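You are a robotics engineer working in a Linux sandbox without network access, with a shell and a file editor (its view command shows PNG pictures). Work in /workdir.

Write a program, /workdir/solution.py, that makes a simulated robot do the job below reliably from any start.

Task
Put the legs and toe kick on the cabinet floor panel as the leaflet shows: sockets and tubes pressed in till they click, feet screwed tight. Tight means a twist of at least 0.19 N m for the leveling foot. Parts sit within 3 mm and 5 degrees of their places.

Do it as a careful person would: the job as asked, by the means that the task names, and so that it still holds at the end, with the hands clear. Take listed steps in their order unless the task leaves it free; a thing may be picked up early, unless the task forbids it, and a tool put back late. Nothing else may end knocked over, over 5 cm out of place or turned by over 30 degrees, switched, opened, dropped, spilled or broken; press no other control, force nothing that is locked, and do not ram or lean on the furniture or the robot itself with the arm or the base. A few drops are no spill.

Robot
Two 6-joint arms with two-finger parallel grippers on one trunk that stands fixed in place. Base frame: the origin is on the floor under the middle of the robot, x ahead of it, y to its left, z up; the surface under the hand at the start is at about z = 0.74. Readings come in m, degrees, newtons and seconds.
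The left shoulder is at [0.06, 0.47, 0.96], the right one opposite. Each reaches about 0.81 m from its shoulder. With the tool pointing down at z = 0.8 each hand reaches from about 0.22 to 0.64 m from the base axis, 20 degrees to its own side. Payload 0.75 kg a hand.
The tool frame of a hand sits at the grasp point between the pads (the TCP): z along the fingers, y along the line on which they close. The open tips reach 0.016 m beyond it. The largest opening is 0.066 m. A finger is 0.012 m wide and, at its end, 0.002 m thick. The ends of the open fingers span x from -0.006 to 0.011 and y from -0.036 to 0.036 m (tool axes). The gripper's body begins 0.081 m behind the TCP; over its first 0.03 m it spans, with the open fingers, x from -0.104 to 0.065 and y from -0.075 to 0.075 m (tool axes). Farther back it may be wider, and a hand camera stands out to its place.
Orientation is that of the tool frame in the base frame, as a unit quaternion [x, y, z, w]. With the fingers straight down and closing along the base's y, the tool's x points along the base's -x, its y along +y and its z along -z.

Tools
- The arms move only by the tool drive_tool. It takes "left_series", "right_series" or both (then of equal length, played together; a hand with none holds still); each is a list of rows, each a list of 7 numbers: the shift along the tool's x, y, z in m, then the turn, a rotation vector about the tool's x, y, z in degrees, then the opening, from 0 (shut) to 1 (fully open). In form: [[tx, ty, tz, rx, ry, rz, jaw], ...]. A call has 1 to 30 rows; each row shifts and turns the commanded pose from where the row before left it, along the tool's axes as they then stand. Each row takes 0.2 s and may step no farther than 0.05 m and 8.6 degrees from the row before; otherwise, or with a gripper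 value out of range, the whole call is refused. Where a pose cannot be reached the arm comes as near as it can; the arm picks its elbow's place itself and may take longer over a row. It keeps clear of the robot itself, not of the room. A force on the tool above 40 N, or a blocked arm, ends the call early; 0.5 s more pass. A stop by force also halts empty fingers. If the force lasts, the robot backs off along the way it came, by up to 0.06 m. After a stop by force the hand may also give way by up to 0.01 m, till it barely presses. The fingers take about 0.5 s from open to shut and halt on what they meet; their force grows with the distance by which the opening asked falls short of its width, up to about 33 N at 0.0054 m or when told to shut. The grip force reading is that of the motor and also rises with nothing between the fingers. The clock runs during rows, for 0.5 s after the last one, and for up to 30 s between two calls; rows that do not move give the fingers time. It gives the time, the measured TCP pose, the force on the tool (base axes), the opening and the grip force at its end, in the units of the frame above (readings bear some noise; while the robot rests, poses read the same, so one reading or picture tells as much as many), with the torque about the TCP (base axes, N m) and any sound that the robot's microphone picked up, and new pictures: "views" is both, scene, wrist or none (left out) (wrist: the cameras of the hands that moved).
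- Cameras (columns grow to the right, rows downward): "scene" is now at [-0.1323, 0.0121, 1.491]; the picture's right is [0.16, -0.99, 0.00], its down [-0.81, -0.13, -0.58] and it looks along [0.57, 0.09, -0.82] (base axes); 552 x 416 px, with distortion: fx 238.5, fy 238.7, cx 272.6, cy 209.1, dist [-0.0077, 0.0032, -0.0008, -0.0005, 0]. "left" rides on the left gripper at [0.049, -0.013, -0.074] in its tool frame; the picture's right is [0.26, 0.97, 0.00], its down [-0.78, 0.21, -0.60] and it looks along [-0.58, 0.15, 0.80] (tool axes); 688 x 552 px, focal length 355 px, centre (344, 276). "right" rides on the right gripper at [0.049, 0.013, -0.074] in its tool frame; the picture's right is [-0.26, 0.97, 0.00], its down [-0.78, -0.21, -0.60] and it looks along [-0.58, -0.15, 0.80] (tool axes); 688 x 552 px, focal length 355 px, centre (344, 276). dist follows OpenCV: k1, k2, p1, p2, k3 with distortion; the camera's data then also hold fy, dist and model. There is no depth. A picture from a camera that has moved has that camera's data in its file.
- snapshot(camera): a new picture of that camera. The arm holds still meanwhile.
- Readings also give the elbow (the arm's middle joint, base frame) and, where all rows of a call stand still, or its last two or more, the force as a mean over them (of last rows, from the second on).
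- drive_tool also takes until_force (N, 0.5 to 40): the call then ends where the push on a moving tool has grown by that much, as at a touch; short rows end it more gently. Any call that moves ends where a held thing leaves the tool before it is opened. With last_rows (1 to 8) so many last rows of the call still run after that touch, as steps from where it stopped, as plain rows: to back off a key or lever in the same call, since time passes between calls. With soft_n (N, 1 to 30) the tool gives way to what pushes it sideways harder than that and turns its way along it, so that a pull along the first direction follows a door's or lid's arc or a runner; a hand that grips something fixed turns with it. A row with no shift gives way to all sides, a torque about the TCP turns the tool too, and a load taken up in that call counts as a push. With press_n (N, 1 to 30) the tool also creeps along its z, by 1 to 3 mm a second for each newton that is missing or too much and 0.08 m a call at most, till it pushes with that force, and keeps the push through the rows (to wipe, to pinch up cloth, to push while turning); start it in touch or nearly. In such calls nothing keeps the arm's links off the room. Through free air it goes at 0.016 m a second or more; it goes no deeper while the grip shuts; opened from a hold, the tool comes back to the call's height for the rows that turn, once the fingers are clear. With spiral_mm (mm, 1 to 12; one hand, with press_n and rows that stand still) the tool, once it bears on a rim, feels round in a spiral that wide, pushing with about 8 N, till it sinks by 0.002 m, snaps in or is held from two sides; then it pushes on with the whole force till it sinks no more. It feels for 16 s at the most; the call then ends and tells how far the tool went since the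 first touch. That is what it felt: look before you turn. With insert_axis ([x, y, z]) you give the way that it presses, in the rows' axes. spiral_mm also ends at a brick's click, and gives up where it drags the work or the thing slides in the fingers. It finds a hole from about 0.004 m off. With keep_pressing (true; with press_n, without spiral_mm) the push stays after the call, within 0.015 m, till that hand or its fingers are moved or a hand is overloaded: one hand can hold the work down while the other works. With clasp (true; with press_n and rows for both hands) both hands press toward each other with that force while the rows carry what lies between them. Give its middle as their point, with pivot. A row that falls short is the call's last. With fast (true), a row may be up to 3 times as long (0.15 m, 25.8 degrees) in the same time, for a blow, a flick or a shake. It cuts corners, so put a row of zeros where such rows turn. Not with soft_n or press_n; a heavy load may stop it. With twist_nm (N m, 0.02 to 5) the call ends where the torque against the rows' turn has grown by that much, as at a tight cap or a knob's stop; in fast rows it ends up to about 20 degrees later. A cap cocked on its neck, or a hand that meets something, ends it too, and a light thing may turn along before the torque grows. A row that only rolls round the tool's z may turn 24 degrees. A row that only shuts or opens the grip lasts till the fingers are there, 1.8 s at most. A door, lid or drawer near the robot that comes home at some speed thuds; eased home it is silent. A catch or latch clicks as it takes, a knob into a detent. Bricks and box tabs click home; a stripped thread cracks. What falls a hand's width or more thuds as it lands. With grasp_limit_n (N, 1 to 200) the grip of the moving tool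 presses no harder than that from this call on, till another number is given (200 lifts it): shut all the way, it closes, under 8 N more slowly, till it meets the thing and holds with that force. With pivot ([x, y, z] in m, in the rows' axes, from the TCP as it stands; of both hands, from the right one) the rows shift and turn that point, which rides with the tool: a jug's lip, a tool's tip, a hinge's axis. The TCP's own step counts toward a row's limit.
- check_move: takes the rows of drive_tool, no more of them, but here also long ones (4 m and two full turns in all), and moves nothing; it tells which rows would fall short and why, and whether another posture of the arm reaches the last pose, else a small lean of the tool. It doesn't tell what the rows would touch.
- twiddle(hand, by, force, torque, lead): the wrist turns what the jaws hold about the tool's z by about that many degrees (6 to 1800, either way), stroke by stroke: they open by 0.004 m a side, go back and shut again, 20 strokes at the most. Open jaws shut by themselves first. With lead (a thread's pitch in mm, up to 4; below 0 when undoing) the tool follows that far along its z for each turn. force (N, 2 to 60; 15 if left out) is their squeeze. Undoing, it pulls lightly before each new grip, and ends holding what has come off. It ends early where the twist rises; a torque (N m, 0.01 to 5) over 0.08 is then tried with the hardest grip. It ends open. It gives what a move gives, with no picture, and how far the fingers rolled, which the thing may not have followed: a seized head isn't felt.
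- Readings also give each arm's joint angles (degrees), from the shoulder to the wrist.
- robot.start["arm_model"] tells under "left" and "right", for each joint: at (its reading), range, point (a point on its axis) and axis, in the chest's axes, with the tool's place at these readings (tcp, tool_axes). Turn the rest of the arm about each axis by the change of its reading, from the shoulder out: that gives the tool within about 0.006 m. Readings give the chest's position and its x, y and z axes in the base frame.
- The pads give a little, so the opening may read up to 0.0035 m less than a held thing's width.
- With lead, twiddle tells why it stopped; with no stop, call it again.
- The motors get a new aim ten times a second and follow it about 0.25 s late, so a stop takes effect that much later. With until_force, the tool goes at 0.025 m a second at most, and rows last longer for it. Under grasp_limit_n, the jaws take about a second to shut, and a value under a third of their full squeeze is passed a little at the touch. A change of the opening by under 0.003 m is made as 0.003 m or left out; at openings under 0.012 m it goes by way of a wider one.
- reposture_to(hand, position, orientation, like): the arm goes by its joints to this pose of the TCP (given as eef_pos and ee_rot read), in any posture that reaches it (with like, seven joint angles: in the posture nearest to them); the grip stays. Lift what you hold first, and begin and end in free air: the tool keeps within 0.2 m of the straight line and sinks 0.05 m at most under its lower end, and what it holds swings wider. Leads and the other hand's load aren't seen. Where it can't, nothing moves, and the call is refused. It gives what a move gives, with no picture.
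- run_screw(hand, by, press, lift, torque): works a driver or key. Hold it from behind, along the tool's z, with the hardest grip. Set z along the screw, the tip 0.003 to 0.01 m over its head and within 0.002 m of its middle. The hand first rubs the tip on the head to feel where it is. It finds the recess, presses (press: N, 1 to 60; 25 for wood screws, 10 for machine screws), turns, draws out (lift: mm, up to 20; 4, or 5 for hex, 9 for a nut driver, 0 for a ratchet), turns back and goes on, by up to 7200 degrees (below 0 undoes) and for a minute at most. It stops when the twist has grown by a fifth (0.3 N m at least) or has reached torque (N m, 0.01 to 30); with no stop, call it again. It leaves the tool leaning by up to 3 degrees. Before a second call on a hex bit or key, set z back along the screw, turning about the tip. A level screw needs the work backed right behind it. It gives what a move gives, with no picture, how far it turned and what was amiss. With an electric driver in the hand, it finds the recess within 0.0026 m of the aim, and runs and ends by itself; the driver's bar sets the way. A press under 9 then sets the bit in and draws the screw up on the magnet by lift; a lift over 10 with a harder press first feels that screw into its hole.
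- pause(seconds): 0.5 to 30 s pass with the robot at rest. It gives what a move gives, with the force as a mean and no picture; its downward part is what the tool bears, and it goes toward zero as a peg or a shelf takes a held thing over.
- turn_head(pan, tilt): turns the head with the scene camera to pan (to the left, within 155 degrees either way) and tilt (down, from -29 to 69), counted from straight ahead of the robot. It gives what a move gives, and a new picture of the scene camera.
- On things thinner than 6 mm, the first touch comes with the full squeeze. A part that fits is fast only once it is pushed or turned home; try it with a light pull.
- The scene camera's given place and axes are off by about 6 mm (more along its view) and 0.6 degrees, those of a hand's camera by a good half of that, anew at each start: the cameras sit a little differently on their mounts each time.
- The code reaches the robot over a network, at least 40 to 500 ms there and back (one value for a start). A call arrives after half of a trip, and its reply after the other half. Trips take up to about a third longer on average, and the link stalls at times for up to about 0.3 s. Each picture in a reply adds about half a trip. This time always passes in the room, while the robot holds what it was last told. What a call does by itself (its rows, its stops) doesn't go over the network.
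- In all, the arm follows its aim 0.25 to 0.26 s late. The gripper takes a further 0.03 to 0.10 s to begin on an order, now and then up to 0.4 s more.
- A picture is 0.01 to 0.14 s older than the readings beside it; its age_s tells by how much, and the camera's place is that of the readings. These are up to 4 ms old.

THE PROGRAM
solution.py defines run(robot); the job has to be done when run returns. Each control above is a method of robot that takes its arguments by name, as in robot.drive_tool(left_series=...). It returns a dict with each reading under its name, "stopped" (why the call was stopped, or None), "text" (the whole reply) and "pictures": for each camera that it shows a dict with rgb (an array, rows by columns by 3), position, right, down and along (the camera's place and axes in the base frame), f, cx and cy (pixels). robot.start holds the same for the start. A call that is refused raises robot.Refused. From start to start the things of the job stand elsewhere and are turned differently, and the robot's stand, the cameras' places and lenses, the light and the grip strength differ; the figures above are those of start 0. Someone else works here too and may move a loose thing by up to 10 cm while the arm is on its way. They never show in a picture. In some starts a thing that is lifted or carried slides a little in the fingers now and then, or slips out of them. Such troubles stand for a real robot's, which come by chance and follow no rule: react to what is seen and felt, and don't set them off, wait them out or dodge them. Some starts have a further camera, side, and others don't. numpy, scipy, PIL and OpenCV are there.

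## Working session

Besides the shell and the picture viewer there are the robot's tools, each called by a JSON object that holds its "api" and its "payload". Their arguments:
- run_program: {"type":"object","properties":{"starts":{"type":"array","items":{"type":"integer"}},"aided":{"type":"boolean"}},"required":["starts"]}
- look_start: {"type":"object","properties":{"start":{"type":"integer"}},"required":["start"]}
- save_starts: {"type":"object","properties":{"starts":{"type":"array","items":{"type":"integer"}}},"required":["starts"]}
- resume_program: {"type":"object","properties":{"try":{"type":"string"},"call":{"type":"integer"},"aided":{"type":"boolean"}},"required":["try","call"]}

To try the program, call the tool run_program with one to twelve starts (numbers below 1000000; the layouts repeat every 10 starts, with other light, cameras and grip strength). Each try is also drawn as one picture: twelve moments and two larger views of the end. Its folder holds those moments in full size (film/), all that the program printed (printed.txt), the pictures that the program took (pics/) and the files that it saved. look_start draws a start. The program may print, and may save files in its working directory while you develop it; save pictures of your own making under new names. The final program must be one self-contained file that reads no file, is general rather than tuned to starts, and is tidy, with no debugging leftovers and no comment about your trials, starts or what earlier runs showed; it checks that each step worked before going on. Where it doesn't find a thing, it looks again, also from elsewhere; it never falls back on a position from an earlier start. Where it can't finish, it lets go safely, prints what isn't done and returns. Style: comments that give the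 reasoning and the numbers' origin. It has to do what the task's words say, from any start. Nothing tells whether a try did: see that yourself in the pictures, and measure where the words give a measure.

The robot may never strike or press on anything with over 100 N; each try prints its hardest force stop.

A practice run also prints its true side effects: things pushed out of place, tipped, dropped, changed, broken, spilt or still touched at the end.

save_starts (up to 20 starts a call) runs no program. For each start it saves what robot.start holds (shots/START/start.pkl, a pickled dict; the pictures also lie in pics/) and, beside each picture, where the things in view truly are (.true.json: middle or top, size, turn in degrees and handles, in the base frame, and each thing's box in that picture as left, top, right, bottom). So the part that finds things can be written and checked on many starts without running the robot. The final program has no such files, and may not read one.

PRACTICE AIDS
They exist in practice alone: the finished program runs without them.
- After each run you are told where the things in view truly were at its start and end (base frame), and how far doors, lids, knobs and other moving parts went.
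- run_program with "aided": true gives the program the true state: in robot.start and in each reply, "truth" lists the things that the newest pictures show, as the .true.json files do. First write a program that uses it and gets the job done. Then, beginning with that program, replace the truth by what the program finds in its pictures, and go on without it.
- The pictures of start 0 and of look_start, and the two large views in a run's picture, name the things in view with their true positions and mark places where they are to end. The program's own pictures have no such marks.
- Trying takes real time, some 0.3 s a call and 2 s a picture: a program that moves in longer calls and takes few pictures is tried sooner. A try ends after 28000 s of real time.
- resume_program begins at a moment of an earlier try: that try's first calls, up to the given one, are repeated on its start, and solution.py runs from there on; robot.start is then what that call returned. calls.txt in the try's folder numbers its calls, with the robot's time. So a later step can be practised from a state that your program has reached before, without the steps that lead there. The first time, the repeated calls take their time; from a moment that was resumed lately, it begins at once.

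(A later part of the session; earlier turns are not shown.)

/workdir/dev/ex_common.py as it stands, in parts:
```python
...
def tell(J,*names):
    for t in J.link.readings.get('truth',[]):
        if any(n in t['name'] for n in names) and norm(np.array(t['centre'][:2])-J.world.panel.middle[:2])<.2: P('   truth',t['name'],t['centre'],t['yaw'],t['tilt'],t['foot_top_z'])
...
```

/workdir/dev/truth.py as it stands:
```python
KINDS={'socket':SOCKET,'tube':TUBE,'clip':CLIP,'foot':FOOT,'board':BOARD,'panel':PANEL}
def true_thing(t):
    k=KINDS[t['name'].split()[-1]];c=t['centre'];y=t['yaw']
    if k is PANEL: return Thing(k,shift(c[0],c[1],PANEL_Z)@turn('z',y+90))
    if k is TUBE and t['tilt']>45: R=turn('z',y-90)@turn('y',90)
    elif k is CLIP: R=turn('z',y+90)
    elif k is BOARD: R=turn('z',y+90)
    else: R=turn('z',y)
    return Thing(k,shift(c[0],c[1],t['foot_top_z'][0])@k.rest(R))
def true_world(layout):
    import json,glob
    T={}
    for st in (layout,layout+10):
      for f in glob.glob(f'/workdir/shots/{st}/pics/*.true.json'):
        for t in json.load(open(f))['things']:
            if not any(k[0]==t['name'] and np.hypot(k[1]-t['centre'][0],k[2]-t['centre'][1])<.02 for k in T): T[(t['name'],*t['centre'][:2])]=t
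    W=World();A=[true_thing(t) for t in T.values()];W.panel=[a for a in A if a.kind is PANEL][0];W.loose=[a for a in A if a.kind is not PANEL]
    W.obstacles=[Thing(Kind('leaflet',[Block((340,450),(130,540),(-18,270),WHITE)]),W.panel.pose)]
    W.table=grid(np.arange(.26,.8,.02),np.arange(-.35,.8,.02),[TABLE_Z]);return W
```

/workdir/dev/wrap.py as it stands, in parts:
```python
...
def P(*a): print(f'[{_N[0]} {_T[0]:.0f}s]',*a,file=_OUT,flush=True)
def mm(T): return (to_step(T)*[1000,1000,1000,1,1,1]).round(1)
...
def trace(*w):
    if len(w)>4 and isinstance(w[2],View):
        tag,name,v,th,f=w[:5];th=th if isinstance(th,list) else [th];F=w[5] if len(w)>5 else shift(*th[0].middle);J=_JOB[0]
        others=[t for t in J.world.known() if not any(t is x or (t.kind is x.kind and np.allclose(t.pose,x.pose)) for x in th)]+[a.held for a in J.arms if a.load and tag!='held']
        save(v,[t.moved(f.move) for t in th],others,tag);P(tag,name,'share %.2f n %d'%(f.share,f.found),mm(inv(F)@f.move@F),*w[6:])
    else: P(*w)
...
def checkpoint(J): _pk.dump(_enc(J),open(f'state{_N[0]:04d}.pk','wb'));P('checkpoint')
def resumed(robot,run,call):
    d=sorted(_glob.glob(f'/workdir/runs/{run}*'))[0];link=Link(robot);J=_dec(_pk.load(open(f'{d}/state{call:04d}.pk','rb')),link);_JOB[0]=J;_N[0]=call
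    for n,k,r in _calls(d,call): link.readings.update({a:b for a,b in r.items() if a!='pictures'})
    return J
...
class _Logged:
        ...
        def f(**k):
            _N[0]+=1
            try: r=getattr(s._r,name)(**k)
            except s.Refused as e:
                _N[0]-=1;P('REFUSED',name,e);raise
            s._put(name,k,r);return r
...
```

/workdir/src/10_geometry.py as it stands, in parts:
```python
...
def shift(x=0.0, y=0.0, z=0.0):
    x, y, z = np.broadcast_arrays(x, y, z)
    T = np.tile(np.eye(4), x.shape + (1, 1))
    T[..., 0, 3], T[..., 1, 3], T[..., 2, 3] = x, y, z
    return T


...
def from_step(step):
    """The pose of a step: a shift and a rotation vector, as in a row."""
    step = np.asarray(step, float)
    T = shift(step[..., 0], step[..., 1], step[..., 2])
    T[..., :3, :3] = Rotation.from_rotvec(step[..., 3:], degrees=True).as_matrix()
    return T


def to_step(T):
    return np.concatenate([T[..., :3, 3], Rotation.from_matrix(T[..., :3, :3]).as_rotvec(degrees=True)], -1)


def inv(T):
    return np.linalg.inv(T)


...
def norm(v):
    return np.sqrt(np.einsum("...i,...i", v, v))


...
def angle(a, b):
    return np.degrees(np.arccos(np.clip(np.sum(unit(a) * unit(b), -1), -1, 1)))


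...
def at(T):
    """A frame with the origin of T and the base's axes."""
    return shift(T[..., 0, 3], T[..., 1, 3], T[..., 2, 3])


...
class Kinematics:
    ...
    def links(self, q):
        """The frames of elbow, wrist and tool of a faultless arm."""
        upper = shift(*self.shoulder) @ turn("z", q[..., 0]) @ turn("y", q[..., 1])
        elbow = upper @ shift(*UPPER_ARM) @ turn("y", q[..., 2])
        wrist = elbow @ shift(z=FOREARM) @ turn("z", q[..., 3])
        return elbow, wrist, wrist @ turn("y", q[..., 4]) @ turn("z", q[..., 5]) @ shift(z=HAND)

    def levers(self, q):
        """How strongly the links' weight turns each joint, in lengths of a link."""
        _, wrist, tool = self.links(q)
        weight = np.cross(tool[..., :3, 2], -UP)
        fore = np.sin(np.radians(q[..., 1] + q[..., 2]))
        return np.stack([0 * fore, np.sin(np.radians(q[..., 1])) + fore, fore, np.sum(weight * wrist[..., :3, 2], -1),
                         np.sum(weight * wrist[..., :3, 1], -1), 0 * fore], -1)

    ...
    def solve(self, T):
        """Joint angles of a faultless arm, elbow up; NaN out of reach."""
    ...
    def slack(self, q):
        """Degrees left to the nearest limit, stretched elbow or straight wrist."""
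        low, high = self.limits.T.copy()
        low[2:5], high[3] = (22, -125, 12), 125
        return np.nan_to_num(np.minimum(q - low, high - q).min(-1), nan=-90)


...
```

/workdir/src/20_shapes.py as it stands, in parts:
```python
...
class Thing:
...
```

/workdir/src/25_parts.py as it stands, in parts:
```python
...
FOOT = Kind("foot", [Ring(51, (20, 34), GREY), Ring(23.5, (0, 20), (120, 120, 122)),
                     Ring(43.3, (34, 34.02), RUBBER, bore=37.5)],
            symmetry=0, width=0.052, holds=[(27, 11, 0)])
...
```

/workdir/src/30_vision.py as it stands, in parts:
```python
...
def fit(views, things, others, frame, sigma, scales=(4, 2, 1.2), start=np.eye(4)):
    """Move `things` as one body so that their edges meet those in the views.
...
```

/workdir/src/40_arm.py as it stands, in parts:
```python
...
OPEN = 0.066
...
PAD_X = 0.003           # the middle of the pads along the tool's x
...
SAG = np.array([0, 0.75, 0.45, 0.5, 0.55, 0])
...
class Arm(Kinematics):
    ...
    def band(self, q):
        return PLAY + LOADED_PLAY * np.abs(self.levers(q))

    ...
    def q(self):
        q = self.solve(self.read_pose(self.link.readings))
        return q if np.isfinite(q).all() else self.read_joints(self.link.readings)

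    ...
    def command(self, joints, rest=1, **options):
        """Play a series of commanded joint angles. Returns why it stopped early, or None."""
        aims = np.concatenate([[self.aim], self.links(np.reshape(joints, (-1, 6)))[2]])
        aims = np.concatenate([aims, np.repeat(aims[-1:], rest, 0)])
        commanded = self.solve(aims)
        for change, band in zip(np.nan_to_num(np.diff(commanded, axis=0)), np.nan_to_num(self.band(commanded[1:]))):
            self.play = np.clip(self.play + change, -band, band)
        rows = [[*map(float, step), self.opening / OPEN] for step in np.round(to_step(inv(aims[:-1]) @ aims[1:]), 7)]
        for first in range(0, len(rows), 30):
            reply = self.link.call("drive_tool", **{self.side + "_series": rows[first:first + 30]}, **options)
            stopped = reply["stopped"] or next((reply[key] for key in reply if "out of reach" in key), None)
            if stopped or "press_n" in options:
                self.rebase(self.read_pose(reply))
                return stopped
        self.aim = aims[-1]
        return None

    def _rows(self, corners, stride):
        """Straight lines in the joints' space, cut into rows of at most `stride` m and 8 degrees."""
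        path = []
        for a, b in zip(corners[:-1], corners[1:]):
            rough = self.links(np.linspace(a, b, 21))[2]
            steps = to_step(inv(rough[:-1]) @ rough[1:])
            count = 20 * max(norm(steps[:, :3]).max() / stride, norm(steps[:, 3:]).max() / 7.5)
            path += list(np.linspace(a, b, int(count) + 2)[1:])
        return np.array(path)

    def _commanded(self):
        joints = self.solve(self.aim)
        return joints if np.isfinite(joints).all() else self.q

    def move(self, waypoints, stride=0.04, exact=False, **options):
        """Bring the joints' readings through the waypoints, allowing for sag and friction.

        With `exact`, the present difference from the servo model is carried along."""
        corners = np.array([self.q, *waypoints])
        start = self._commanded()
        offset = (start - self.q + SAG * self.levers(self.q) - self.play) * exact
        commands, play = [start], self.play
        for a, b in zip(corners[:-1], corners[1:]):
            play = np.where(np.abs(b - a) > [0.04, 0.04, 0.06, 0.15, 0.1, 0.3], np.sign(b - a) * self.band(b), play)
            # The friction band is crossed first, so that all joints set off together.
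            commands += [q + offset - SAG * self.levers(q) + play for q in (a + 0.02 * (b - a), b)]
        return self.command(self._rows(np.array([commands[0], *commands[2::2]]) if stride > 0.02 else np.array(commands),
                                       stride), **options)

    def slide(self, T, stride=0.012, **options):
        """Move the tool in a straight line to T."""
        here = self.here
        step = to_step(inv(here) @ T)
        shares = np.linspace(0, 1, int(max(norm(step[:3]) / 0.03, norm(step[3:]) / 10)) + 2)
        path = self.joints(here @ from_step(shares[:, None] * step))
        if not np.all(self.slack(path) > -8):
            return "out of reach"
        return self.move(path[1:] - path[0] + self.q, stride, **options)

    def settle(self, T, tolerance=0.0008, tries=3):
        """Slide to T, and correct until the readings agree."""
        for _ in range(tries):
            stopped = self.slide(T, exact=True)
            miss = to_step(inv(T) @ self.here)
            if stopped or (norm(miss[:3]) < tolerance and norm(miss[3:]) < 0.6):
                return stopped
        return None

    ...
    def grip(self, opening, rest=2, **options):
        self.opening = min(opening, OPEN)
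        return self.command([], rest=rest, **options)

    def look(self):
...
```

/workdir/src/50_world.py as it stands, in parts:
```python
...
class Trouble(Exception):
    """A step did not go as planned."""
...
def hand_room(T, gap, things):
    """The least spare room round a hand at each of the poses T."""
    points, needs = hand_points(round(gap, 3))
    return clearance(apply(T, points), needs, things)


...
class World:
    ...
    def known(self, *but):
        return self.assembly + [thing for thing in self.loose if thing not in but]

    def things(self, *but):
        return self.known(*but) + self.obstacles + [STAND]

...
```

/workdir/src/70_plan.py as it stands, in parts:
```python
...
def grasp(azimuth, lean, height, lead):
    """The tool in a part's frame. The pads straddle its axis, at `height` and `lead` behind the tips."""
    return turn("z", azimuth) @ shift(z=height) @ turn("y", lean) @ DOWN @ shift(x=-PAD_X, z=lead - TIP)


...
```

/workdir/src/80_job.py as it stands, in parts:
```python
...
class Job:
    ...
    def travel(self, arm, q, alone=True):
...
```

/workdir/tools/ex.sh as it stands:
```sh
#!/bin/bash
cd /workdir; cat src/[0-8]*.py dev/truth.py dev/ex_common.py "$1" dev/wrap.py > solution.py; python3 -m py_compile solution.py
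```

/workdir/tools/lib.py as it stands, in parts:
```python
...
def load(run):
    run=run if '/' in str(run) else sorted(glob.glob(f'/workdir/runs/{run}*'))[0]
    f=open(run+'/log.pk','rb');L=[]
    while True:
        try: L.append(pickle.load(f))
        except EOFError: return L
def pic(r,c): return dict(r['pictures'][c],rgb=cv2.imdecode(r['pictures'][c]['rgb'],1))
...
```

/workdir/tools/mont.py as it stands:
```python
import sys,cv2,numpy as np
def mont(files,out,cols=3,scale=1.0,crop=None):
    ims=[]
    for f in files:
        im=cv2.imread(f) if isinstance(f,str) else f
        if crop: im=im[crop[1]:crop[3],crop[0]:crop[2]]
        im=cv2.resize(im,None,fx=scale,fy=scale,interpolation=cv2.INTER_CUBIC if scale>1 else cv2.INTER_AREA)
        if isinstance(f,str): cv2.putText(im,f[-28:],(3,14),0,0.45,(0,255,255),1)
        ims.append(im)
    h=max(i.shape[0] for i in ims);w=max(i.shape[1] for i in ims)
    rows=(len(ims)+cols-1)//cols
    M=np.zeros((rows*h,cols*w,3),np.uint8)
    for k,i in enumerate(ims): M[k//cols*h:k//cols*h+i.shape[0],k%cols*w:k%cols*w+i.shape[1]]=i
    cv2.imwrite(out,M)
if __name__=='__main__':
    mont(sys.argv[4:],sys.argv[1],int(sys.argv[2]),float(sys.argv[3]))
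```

```bash
cd /workdir; python3 - <<'E'
p='src/40_arm.py';s=open(p).read()
a=s.index('    def _rows(');b=s.index('    def settle(')
s=s[:a]+'''    def _rows(self, corners, stride):
        """Straight lines in the joints' space, cut into rows of at most `stride` m and 8.3 degrees."""
        path = []
        for a, b in zip(corners[:-1], corners[1:]):
            rough = self.links(np.linspace(a, b, 21))[2]
            steps = to_step(inv(rough[:-1]) @ rough[1:])
            count = 20 * max(norm(steps[:, :3]).max() / stride, norm(steps[:, 3:]).max() / 8.3)
            path += list(np.linspace(a, b, int(count) + 2)[1:])
        return np.array(path)

    def _commanded(self):
        joints = self.solve(self.aim)
        return joints if np.isfinite(joints).all() else self.q

    def move(self, waypoints, stride=0.04, exact=False, **options):
        """Bring the joints' readings through the waypoints, allowing for sag and friction.

        With `exact`, the present difference from the servo model is carried along."""
        corners = np.array([self.q, *waypoints])
        start = self._commanded()
        offset = (start - self.q + SAG * self.levers(self.q) - self.play) * exact
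        commands, play = [start], self.play
        for a, b in zip(corners[:-1], corners[1:]):
            # A joint is left alone if its move would shift the tool by under 0.4 mm.
            play = np.where(np.abs(b - a) > [0.04, 0.04, 0.06, 0.15, 0.1, 0.3], np.sign(b - a) * self.band(b), play)
            # The friction band is crossed first, so that all joints set off together.
            commands += [q + offset - SAG * self.levers(q) + play for q in (a, b)[len(commands) > 1 or not exact:]]
        return self.command(self._rows(np.array(commands), stride), **options)

    def follow(self, poses, stride=0.012, **options):
        """Take the tool through poses that begin where it is."""
        path = self.joints(poses)
        if not np.all(self.slack(path) > -8):
            return "out of reach"
        return self.move(path[1:] - path[0] + self.q, stride, **options)

    def slide(self, T, stride=0.012, **options):
        """Move the tool in a straight line to T."""
        here = self.here
        step = to_step(inv(here) @ T)
        shares = np.linspace(0, 1, int(max(norm(step[:3]) / 0.03, norm(step[3:]) / 10)) + 2)
        return self.follow(here @ from_step(shares[:, None] * step), stride, **options)

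    def roll(self, degrees, advance=0.0, **options):
        """Turn the last joint alone; such rows may be 24 degrees long."""
        count = int(abs(degrees) / 23.5) + 1
        return self.command(np.linspace(0, 1, count + 1)[1:, None] * [0, 0, 0, 0, 0, degrees] + self._commanded(), **options)

'''+s[b:]
s=s.replace("np.round(to_step(inv(aims[:-1]) @ aims[1:]), 7)","np.round(to_step(inv(aims[:-1]) @ aims[1:]), 7) + 0.0")
open(p,'w').write(s)
E
cat > dev/ex10.py <<'E'
def tq(J,A): return np.array(J.link.readings[A.side+'_wrist_torque'])
def arc(J,A,axis,lean,half=180):
    phi=np.arange(360,-360,-7.5);T=axis@grasp(phi,lean,.027,.016)@shift(x=PAD_X*(lean==0)+.001*(lean!=0));q=A.joints(T)
    ok=(A.slack(q)>8)&(hand_room(T,.066,J.world.things())>0);ok[1:]&=np.abs(np.diff(q,axis=0)).max(1)<25
    if lean: ok&=angle(T[:,:3,2]*[1,1,0],(axis[:3,3]-A.shoulder)*[1,1,0])<half
    lab,n=ndimage.label(ok);k=np.argmax([np.sum(lab==i+1) for i in range(n)])+1
    return T[lab==k]
def see(J,A,axis):
    v=A.look();th=Thing(FOOT,axis);f=fit([v],[th],J.world.known(),th.pose,[.002,.002,.003,.5,.5,.1],(8,4,2,1.2));trace('foot','',v,th,f,th.pose);tell(J,'foot','panel')
    if f.share<.5: raise Trouble('lost')
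    return at(f.move@axis)
def run(robot):
    J=resumed(robot,'013',191);W=J.world;A=J.arms[0];axis=shift(.504,.357,.8405);A.opening=OPEN
    T=arc(J,A,axis,25,50);P(len(T));J.travel(A,A.joints(T[0]@shift(z=-.04)));axis=see(J,A,axis)
    for i in range(5):
        T=arc(J,A,axis,25,50);A.settle(T[0],.0007);P('at',mm(inv(T[0])@A.here));J.link.heard=''
        if i==0:
            for k in range(0,len(T)-4,4): A.follow(T[k:k+5],.02,exact=True);P('  air',mm(inv(T[k+4])@A.here))
        else:
            A.grip(0,rest=1,grasp_limit_n=6);t0=tq(J,A);h=A.here
            st=A.follow(shift(z=-np.linspace(0,.001,len(T)))@T,.02,exact=True,twist_nm=.15);P('tilted',A.gap,t0,tq(J,A),A.force,mm(inv(T[-1])@A.here),st,J.link.heard)
            A.grip(OPEN,rest=1)
        A.follow(T[::-1],.03,exact=True);axis=see(J,A,axis)
    A.slide(A.here@shift(z=-.04));T=arc(J,A,axis,0);J.travel(A,A.joints(T[0]@shift(z=-.04)));axis=see(J,A,axis);tight=0
    for i in range(12):
        limit,deg=[(8,300),(12,50),(16,50),(22,50),(200,50),(200,90),(0,0)][tight]
        if not limit: break
        T=arc(J,A,axis,0);A.settle(T[0],.0007);P('at',mm(inv(T[0])@A.here));J.link.heard='';q0=A.q
        A.grip(0,rest=1,grasp_limit_n=limit);t0=tq(J,A)
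        st=A.roll(deg,**({} if tight else dict(twist_nm=.12)));P('roll',limit,A.gap,t0,tq(J,A),A.force,(A.q-q0).round(1),st,J.link.heard)
        if st or tight: tight+=1
        A.grip(OPEN,rest=1);A.roll(q0[5]-A.q[5]);axis=see(J,A,axis);checkpoint(J)
E
tools/ex.sh dev/ex10.py
```

```text
(no output)
```

{"api": "resume_program", "payload": {"try": "013_start4", "call": 191, "aided": true}}

```text
start 4: the program ran to its end; ended at 647 s after 112 calls; force stops 0; side effects: plinth foot is still touched; picture: runs/014_start4/film.png
truly, at the start (base frame, m): cabinet floor panel middle [0.419, 0.224, 0.749], turned -91.0 degrees; toe kick clip middle [0.584, 0.487, 0.757], turned 70.0 degrees; toe kick clip middle [0.476, 0.654, 0.757], turned -71.0 degrees; toe kick board middle [0.659, 0.174, 0.789], turned 88.0 degrees; leg socket middle [0.294, 0.499, 0.759], turned 173.0 degrees; leg tube middle [0.317, -0.077, 0.755], turned 1.0 degrees; leveling foot middle [0.438, -0.028, 0.757], turned 90.0 degrees; leg socket middle [0.385, 0.468, 0.759], turned 170.0 degrees; leg tube middle [0.567, -0.157, 0.755], turned 52.0 degrees; leveling foot middle [0.375, -0.191, 0.757], turned -173.0 degrees; leg socket middle [0.492, 0.5, 0.759], turned 173.0 degrees; leg tube middle [0.398, -0.106, 0.755], turned 71.0 degrees; leveling foot middle [0.574, -0.244, 0.757], turned -3.0 degrees; leg socket middle [0.367, 0.686, 0.759], turned 164.0 degrees; leg tube middle [0.391, -0.293, 0.755], turned -84.0 degrees; leveling foot middle [0.673, -0.181, 0.757], turned 78.0 degrees
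truly, at the end (base frame, m): cabinet floor panel middle [0.394, 0.246, 0.749], turned -99.0 degrees; toe kick clip middle [0.584, 0.487, 0.757], turned 70.0 degrees; toe kick clip middle [0.476, 0.654, 0.757], turned -71.0 degrees; toe kick board middle [0.659, 0.174, 0.789], turned 88.0 degrees; leg socket middle [0.35, 0.39, 0.767], turned 171.0 degrees; leg tube middle [0.496, 0.369, 0.807], turned -176.0 degrees; leveling foot middle [0.497, 0.372, 0.847], turned 111.0 degrees; leg socket middle [0.496, 0.367, 0.768], turned 171.0 degrees; leg tube middle [0.567, -0.157, 0.755], turned 52.0 degrees; leveling foot middle [0.375, -0.191, 0.757], turned -173.0 degrees; leg socket middle [0.461, 0.09, 0.777], turned 84.0 degrees; leg tube middle [0.484, -0.152, 0.756], turned 61.0 degrees; leveling foot middle [0.574, -0.244, 0.757], turned -3.0 degrees; leg socket middle [0.307, 0.123, 0.767], turned 81.0 degrees; leg tube middle [0.257, -0.167, 0.756], turned -135.0 degrees; leveling foot middle [0.673, -0.181, 0.757], turned 78.0 degrees
CRASH Traceback (most recent call last):
  File "solution.py", line 1385, in run
    try: _run(_Logged(robot))
         ~~~~^^^^^^^^^^^^^^^^
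  File "solution.py", line 1314, in run
    A.grip(OPEN,rest=1);A.roll(q0[5]-A.q[5]);axis=see(J,A,axis);checkpoint(J)
                                                  ~~~^^^^^^^^^^
  File "solution.py", line 1292, in see
    if f.share<.5: raise Trouble('lost')
                   ^^^^^^^^^^^^^^^^^^^^^
<run_path>.Trouble: lost
```

```bash
cd /workdir; cut -c1-230 runs/014_start4/out.txt | grep -v checkpoint | sed -e 's/truth cabinet floor//' -e 's/truth leveling//'
```

```text
[191 454s] 6
[193 459s] foot  share 0.94 n 288 [-1.3  0.5  1.4 -0.1 -0.1  0. ]
[193 459s]     panel [0.418, 0.224, 0.749] -92.0 0 [0.74, 0.758]
[193 459s]     foot [0.503, 0.357, 0.858] 118.0 1 [0.84, 0.875]
[196 465s] at [ 0.9 -1.3 -0.3 -0.2 -0.2  0.1]
[197 467s]   air [-1.   1.6 -0.3  0.1 -0.2  0.3]
[199 469s] foot  share 0.91 n 365 [-0.3 -0.2 -0.8 -0.  -0.1 -0. ]
[199 469s]     panel [0.418, 0.224, 0.749] -92.0 0 [0.74, 0.758]
[199 469s]     foot [0.503, 0.357, 0.858] 118.0 1 [0.84, 0.875]
[202 474s] at [-0.8  0.  -0.  -0.1  0.  -0.1]
[204 478s] tilted 0.0502 [ 0.07 -0.07 -0.03] [ 0.07 -0.05  0.11] [-5.3 -0.1  1.4] [-1.   0.2  1.2 -0.3 -0.1 -0.5] None   
[207 482s] foot  share 0.89 n 362 [-0.   0.3 -0.5 -0.  -0.1 -0. ]
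[207 482s]     panel [0.418, 0.224, 0.749] -92.0 0 [0.74, 0.758]
[207 482s]     foot [0.503, 0.357, 0.857] 81.0 1 [0.84, 0.875]
[208 484s] at [ 0.1 -0.2  0.6  0.  -0.  -0.2]
[210 489s] tilted 0.0506 [ 0.06 -0.13  0.04] [ 0.15 -0.28  0.1 ] [-4.  -0.7  1.5] [ 1.3  0.1  0.6  0.2 -0.4  0.3] None   
[213 492s] foot  share 0.89 n 367 [ 0.4 -0.5 -0.1  0.  -0.1 -0. ]
[213 492s]     panel [0.418, 0.224, 0.749] -92.0 0 [0.74, 0.758]
[213 492s]     foot [0.503, 0.357, 0.857] 43.0 0 [0.84, 0.874]
[216 497s] at [ 0.6 -0.5  0.1  0.2  0.2  0.2]
[218 501s] tilted 0.0502 [ 0.04  0.08 -0.02] [ 0.1  -0.11  0.07] [-3.2 -0.7  1. ] [-0.6 -0.4  1.1  0.5  0.3 -0.1] None   
[221 505s] foot  share 0.90 n 367 [ 0.1  0.6  0.3 -0.1 -0.  -0. ]
[221 505s]     panel [0.418, 0.224, 0.749] -92.0 0 [0.74, 0.758]
[221 505s]     foot [0.503, 0.358, 0.857] 6.0 0 [0.839, 0.874]
[223 509s] at [-0.   0.3  0.1 -0.1 -0.   0.3]
[225 513s] tilted 0.0506 [-0.13 -0.03  0.04] [ 0.1  -0.1   0.08] [-5.8  1.1  2.9] [ 0.8  0.1  0.  -0.2  0.1  0.5] None   
[228 517s] foot  share 0.90 n 373 [ 0.1 -0.4 -0.9  0.1 -0.   0. ]
[228 517s]     panel [0.418, 0.224, 0.749] -92.0 0 [0.74, 0.758]
[228 517s]     foot [0.503, 0.357, 0.856] -31.0 0 [0.839, 0.873]
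[231 521s] foot  share 0.87 n 317 [ 0.2 -0.3  0.4 -0.1 -0.4 -0. ]
[231 521s]     panel [0.418, 0.224, 0.749] -92.0 0 [0.74, 0.758]
[231 521s]     foot [0.503, 0.357, 0.856] -31.0 0 [0.839, 0.873]
[234 526s] at [-0.6 -1.3  0.5  0.2  0.1  0. ]
[236 534s] roll 8 0.0506 [ 0.07 -0.14  0.  ] [-0.14 -0.13  0.13] [-0.7  0.6 -1.7] [ -0.1  -0.    0.2   0.    0.3 299.7] None   
[239 538s] foot  share 0.87 n 439 [-1.3  1.5 -2.9 -0.2 -0.2 -0. ]
[239 538s]     panel [0.417, 0.225, 0.749] -91.0 0 [0.74, 0.758]
[239 538s]     foot [0.502, 0.359, 0.854] 30.0 0 [0.837, 0.871]
[242 543s] at [-0.6 -0.1  1.2  0.1  0.1 -0.3]
[244 550s] roll 8 0.0499 [-0.03  0.13 -0.07] [-0.17 -0.2   0.09] [-3.1  1.  -0.1] [  0.2   0.2   0.1  -0.6  -0.  300. ] None   
[247 555s] foot  share 0.88 n 469 [-1.2  2.5 -2.3 -1.1 -0.5 -0. ]
[247 555s]     panel [0.415, 0.226, 0.749] -91.0 0 [0.74, 0.758]
[247 555s]     foot [0.499, 0.362, 0.852] 91.0 1 [0.834, 0.869]
[250 560s] at [-0.3 -0.3  0.2  0.1 -0.2 -0. ]
[252 565s] roll 8 0.0509 [ 0.04 -0.1   0.06] [-0.19 -0.19  0.14] [-4.3 -0.3  0.2] [  0.1   0.5  -0.6  -0.2  -0.1 299.7] None   
[255 571s] foot  share 0.89 n 437 [ 0.9 -1.9 -1.6  0.4  0.4  0. ]
[255 571s]     panel [0.416, 0.226, 0.749] -91.0 0 [0.74, 0.758]
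[255 571s]     foot [0.501, 0.359, 0.85] 152.0 1 [0.832, 0.867]
[258 575s] at [ 0.3 -1.   0.2 -0.2  0.  -0.4]
[260 583s] roll 8 0.049 [ 0.02 -0.02 -0.05] [ 0.16 -0.04  0.08] [-3.8  1.  -0.1] [ -0.2   0.3   0.5   0.1  -0.2 299.5] None   
[263 588s] foot  share 0.89 n 467 [-1.7 -0.2 -2.6  0.3 -0.4  0. ]
[263 588s]     panel [0.416, 0.226, 0.749] -91.0 0 [0.74, 0.758]
[263 588s]     foot [0.5, 0.359, 0.847] -148.0 0 [0.83, 0.864]
[266 592s] at [-0.9  0.7  0.7 -0.1 -0.3  0.5]
[268 597s] roll 8 0.0515 [ 0.06  0.09 -0.07] [ 0.   -0.08 -0.25] [-1.7  0.   0.2] [-0.1 -0.1  0.2 -0.3 -0.4 84.3] stopped in row 5 (left hand): the torque grew by the amount asked; the commanded pose is now the measured one   
[271 600s] foot  share 0.86 n 447 [ 1.   0.8 -0.7 -0.3  0.1 -0. ]
[271 600s]     panel [0.415, 0.226, 0.749] -91.0 0 [0.74, 0.758]
[271 600s]     foot [0.501, 0.36, 0.846] 130.0 1 [0.829, 0.864]
[274 605s] at [-0.4  0.5  2.1 -0.   0.1 -0.2]
[276 609s] roll 12 0.0499 [ 0.    0.19 -0.07] [ 0.   -0.16  0.53] [ 3.8 -1.7 -0.2] [ 0.1 -0.1  0.2 -0.1 -0.1 48.8] None   
[279 612s] foot  share 0.87 n 459 [-0.5 -0.3 -0.1  0.1  0.   0. ]
[279 612s]     panel [0.415, 0.226, 0.749] -91.0 0 [0.74, 0.758]
[279 612s]     foot [0.5, 0.36, 0.846] 119.0 0 [0.829, 0.864]
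[282 617s] at [ 0.   2.6  1.9 -0.2 -0.3  0.3]
[284 620s] roll 16 0.048 [ 0.03 -0.11 -0.04] [ 0.02 -0.17  0.69] [-2.5 -1.6  0.5] [-0.2  0.3 -0.4 -0.7 -0.1 49.1] None   
[287 623s] foot  share 0.87 n 445 [-0.8  2.5 -0.3 -1.5 -0.6 -0. ]
[287 623s]     panel [0.415, 0.226, 0.749] -91.0 0 [0.74, 0.758]
[287 623s]     foot [0.499, 0.363, 0.846] 119.0 2 [0.828, 0.864]
[290 628s] at [-0.2 -0.1 -0.5  0.1  0.  -0. ]
[292 632s] roll 22 0.0499 [ 0.   -0.14  0.01] [0.   0.33 0.88] [-2.1 -0.8  0.7] [ 0.1  0.7 -0.5 -0.7  0.6 48.6] None   
[295 635s] foot  share 0.88 n 462 [-0.6  0.2  0.3 -1.7 -0.7 -0. ]
[295 635s]     panel [0.416, 0.226, 0.749] -91.0 0 [0.74, 0.758]
[295 635s]     foot [0.499, 0.363, 0.847] 119.0 2 [0.828, 0.865]
[298 640s] at [-0.4  0.1 -0.7  0.   0.  -0.1]
[300 644s] roll 200 0.0464 [-0.02 -0.09 -0.04] [-0.04  0.25  0.58] [ 0.  -1.4  4.4] [-0.2  0.3 -0.4 -0.5  0.3 48.9] None   
[303 647s] foot  share 0.08 n 40 [-0.4  2.8 -0.3 -0.1 -0.1 -0. ]
[303 647s]     panel [0.394, 0.246, 0.749] -99.0 0 [0.74, 0.758]
[303 647s]     foot [0.497, 0.372, 0.847] 111.0 3 [0.828, 0.866]
[303 647s] Traceback (most recent call last):
  File "solution.py", line 1385, in run
    try: _run(_Logged(robot))
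         ~~~~^^^^^^^^^^^^^^^^
  File "solution.py", line 1314, in run
                                                  ~~~^^^^^^^^^^
  File "solution.py", line 1292, in see
    if f.share<.5: raise Trouble('lost')
                   ^^^^^^^^^^^^^^^^^^^^^
<run_path>.Trouble: lost

[303 647s] real 190 cpu 3
```

```bash
cd /workdir
ls shots; python3 - <<'E'
import cv2,numpy as np
ims=[cv2.imread(f'/workdir/shots/{s}/pics/000_scene.png') for s in range(20)]
ims=[cv2.resize(i[40:330,40:520],None,fx=.83,fy=.83,interpolation=cv2.INTER_AREA) for i in ims]
cv2.imwrite('/workdir/v/a.jpg',np.vstack([np.hstack(ims[k:k+5]) for k in range(0,20,5)]))
E
```

```text
0
1
10
11
12
13
14
15
16
17
18
19
2
3
4
5
6
7
8
9
```

View /workdir/v/a.jpg

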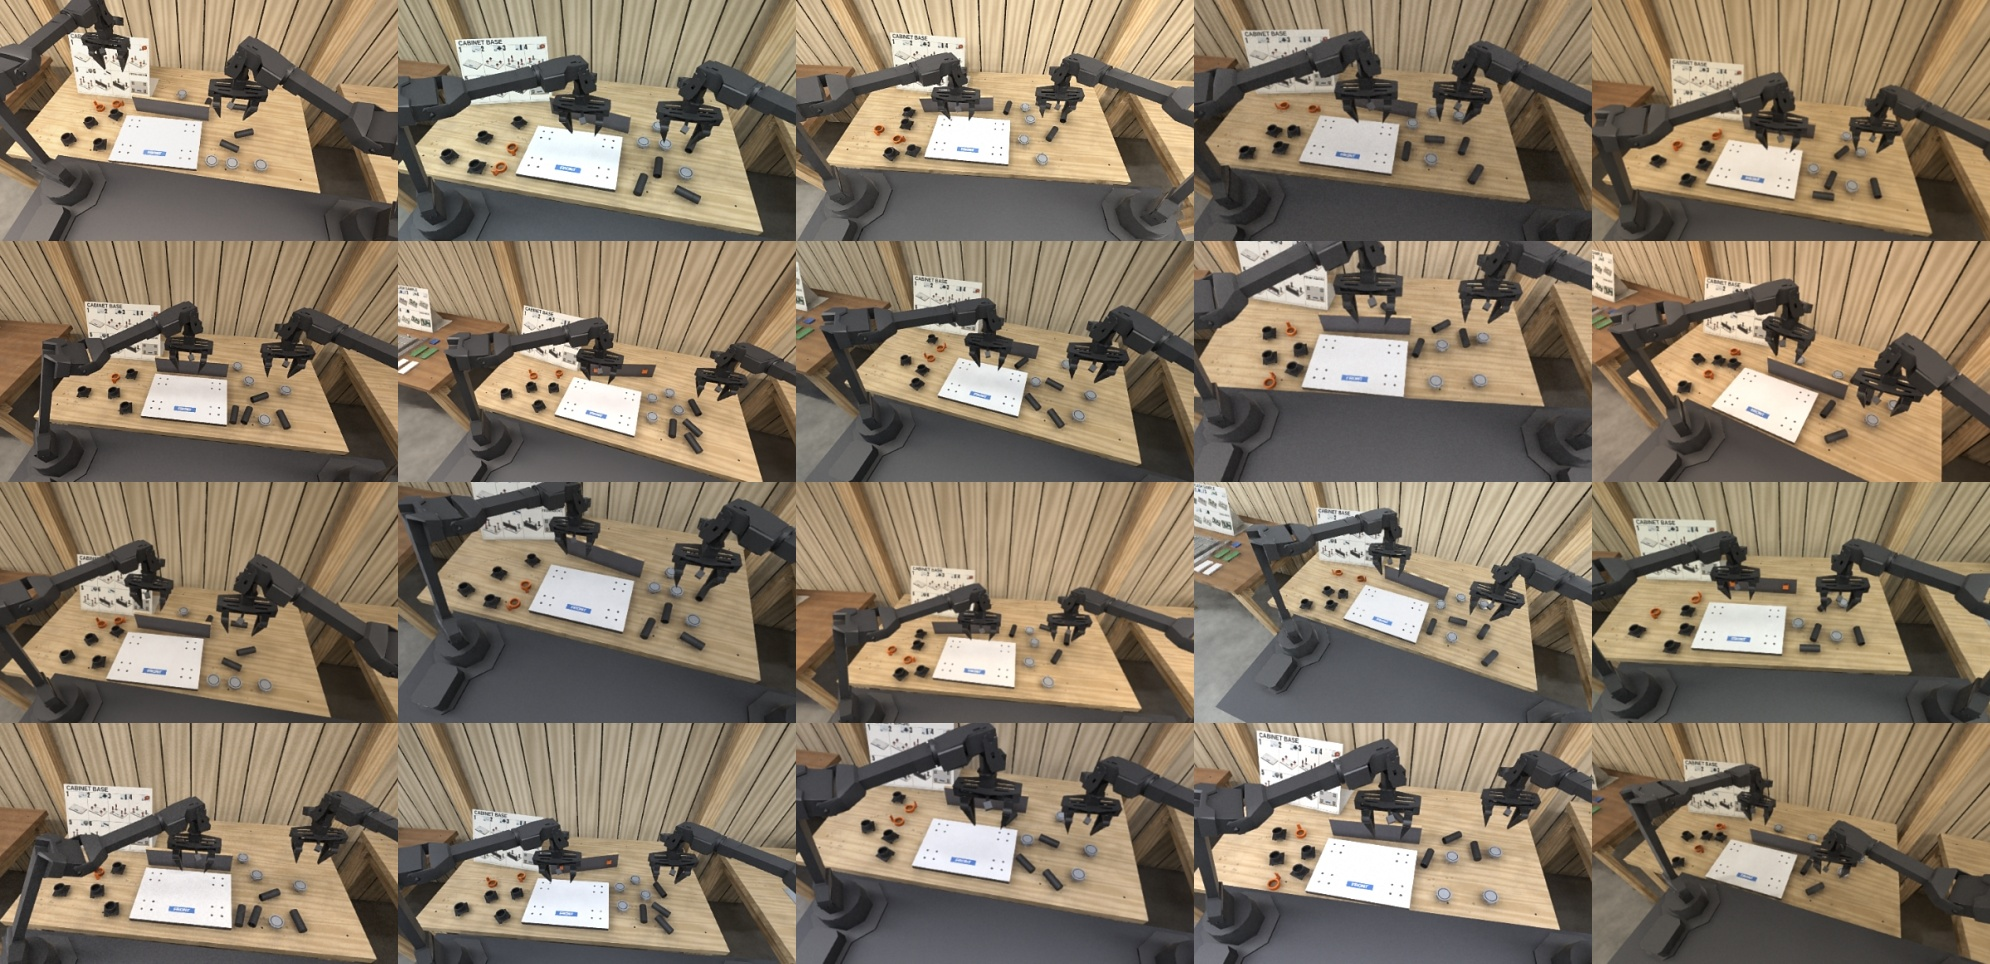

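```bash
cd /workdir; cat tools/t4.py | head -30; python3 - <<'E'
exec(open('tools/lib.py').read())
ims=[]
for run in ('005','012'):
  L=load(run)
  for n,(name,k,r) in enumerate(L):
    for c in r['pictures']:
        if run=='005' and c=='scene' and n>0 or run=='012' and r['N'] in(119,128,140,155,161,175,178,191): ims.append(pic(r,c)['rgb'][...,::-1].copy())
print(len(ims));mont(ims[:9],'v/a.jpg',3)
E
```

```text
exec(open('tools/lib.py').read())
LOG=load('005');SH,eL,eR=pickle.load(open('runs/005_start4/shots.pk','rb'))
V={}
for tag,side,n,T,HL,HR,gL,gR in SH:
    v=View(pic(LOG[n][2],side),T);v.n=n;v.H={'left':HL,'right':HR};v.gap={'left':gL,'right':gR};v.side=side;V.setdefault(tag,[]).append(v)
def raw(v,g=.7):
    im=(255*(pic(LOG[v.n][2],v.side)['rgb'][...,::-1]/255.)**g).astype(np.uint8);cv2.putText(im,str(v.n),(5,20),0,.7,(0,255,255),2);return im
8
```

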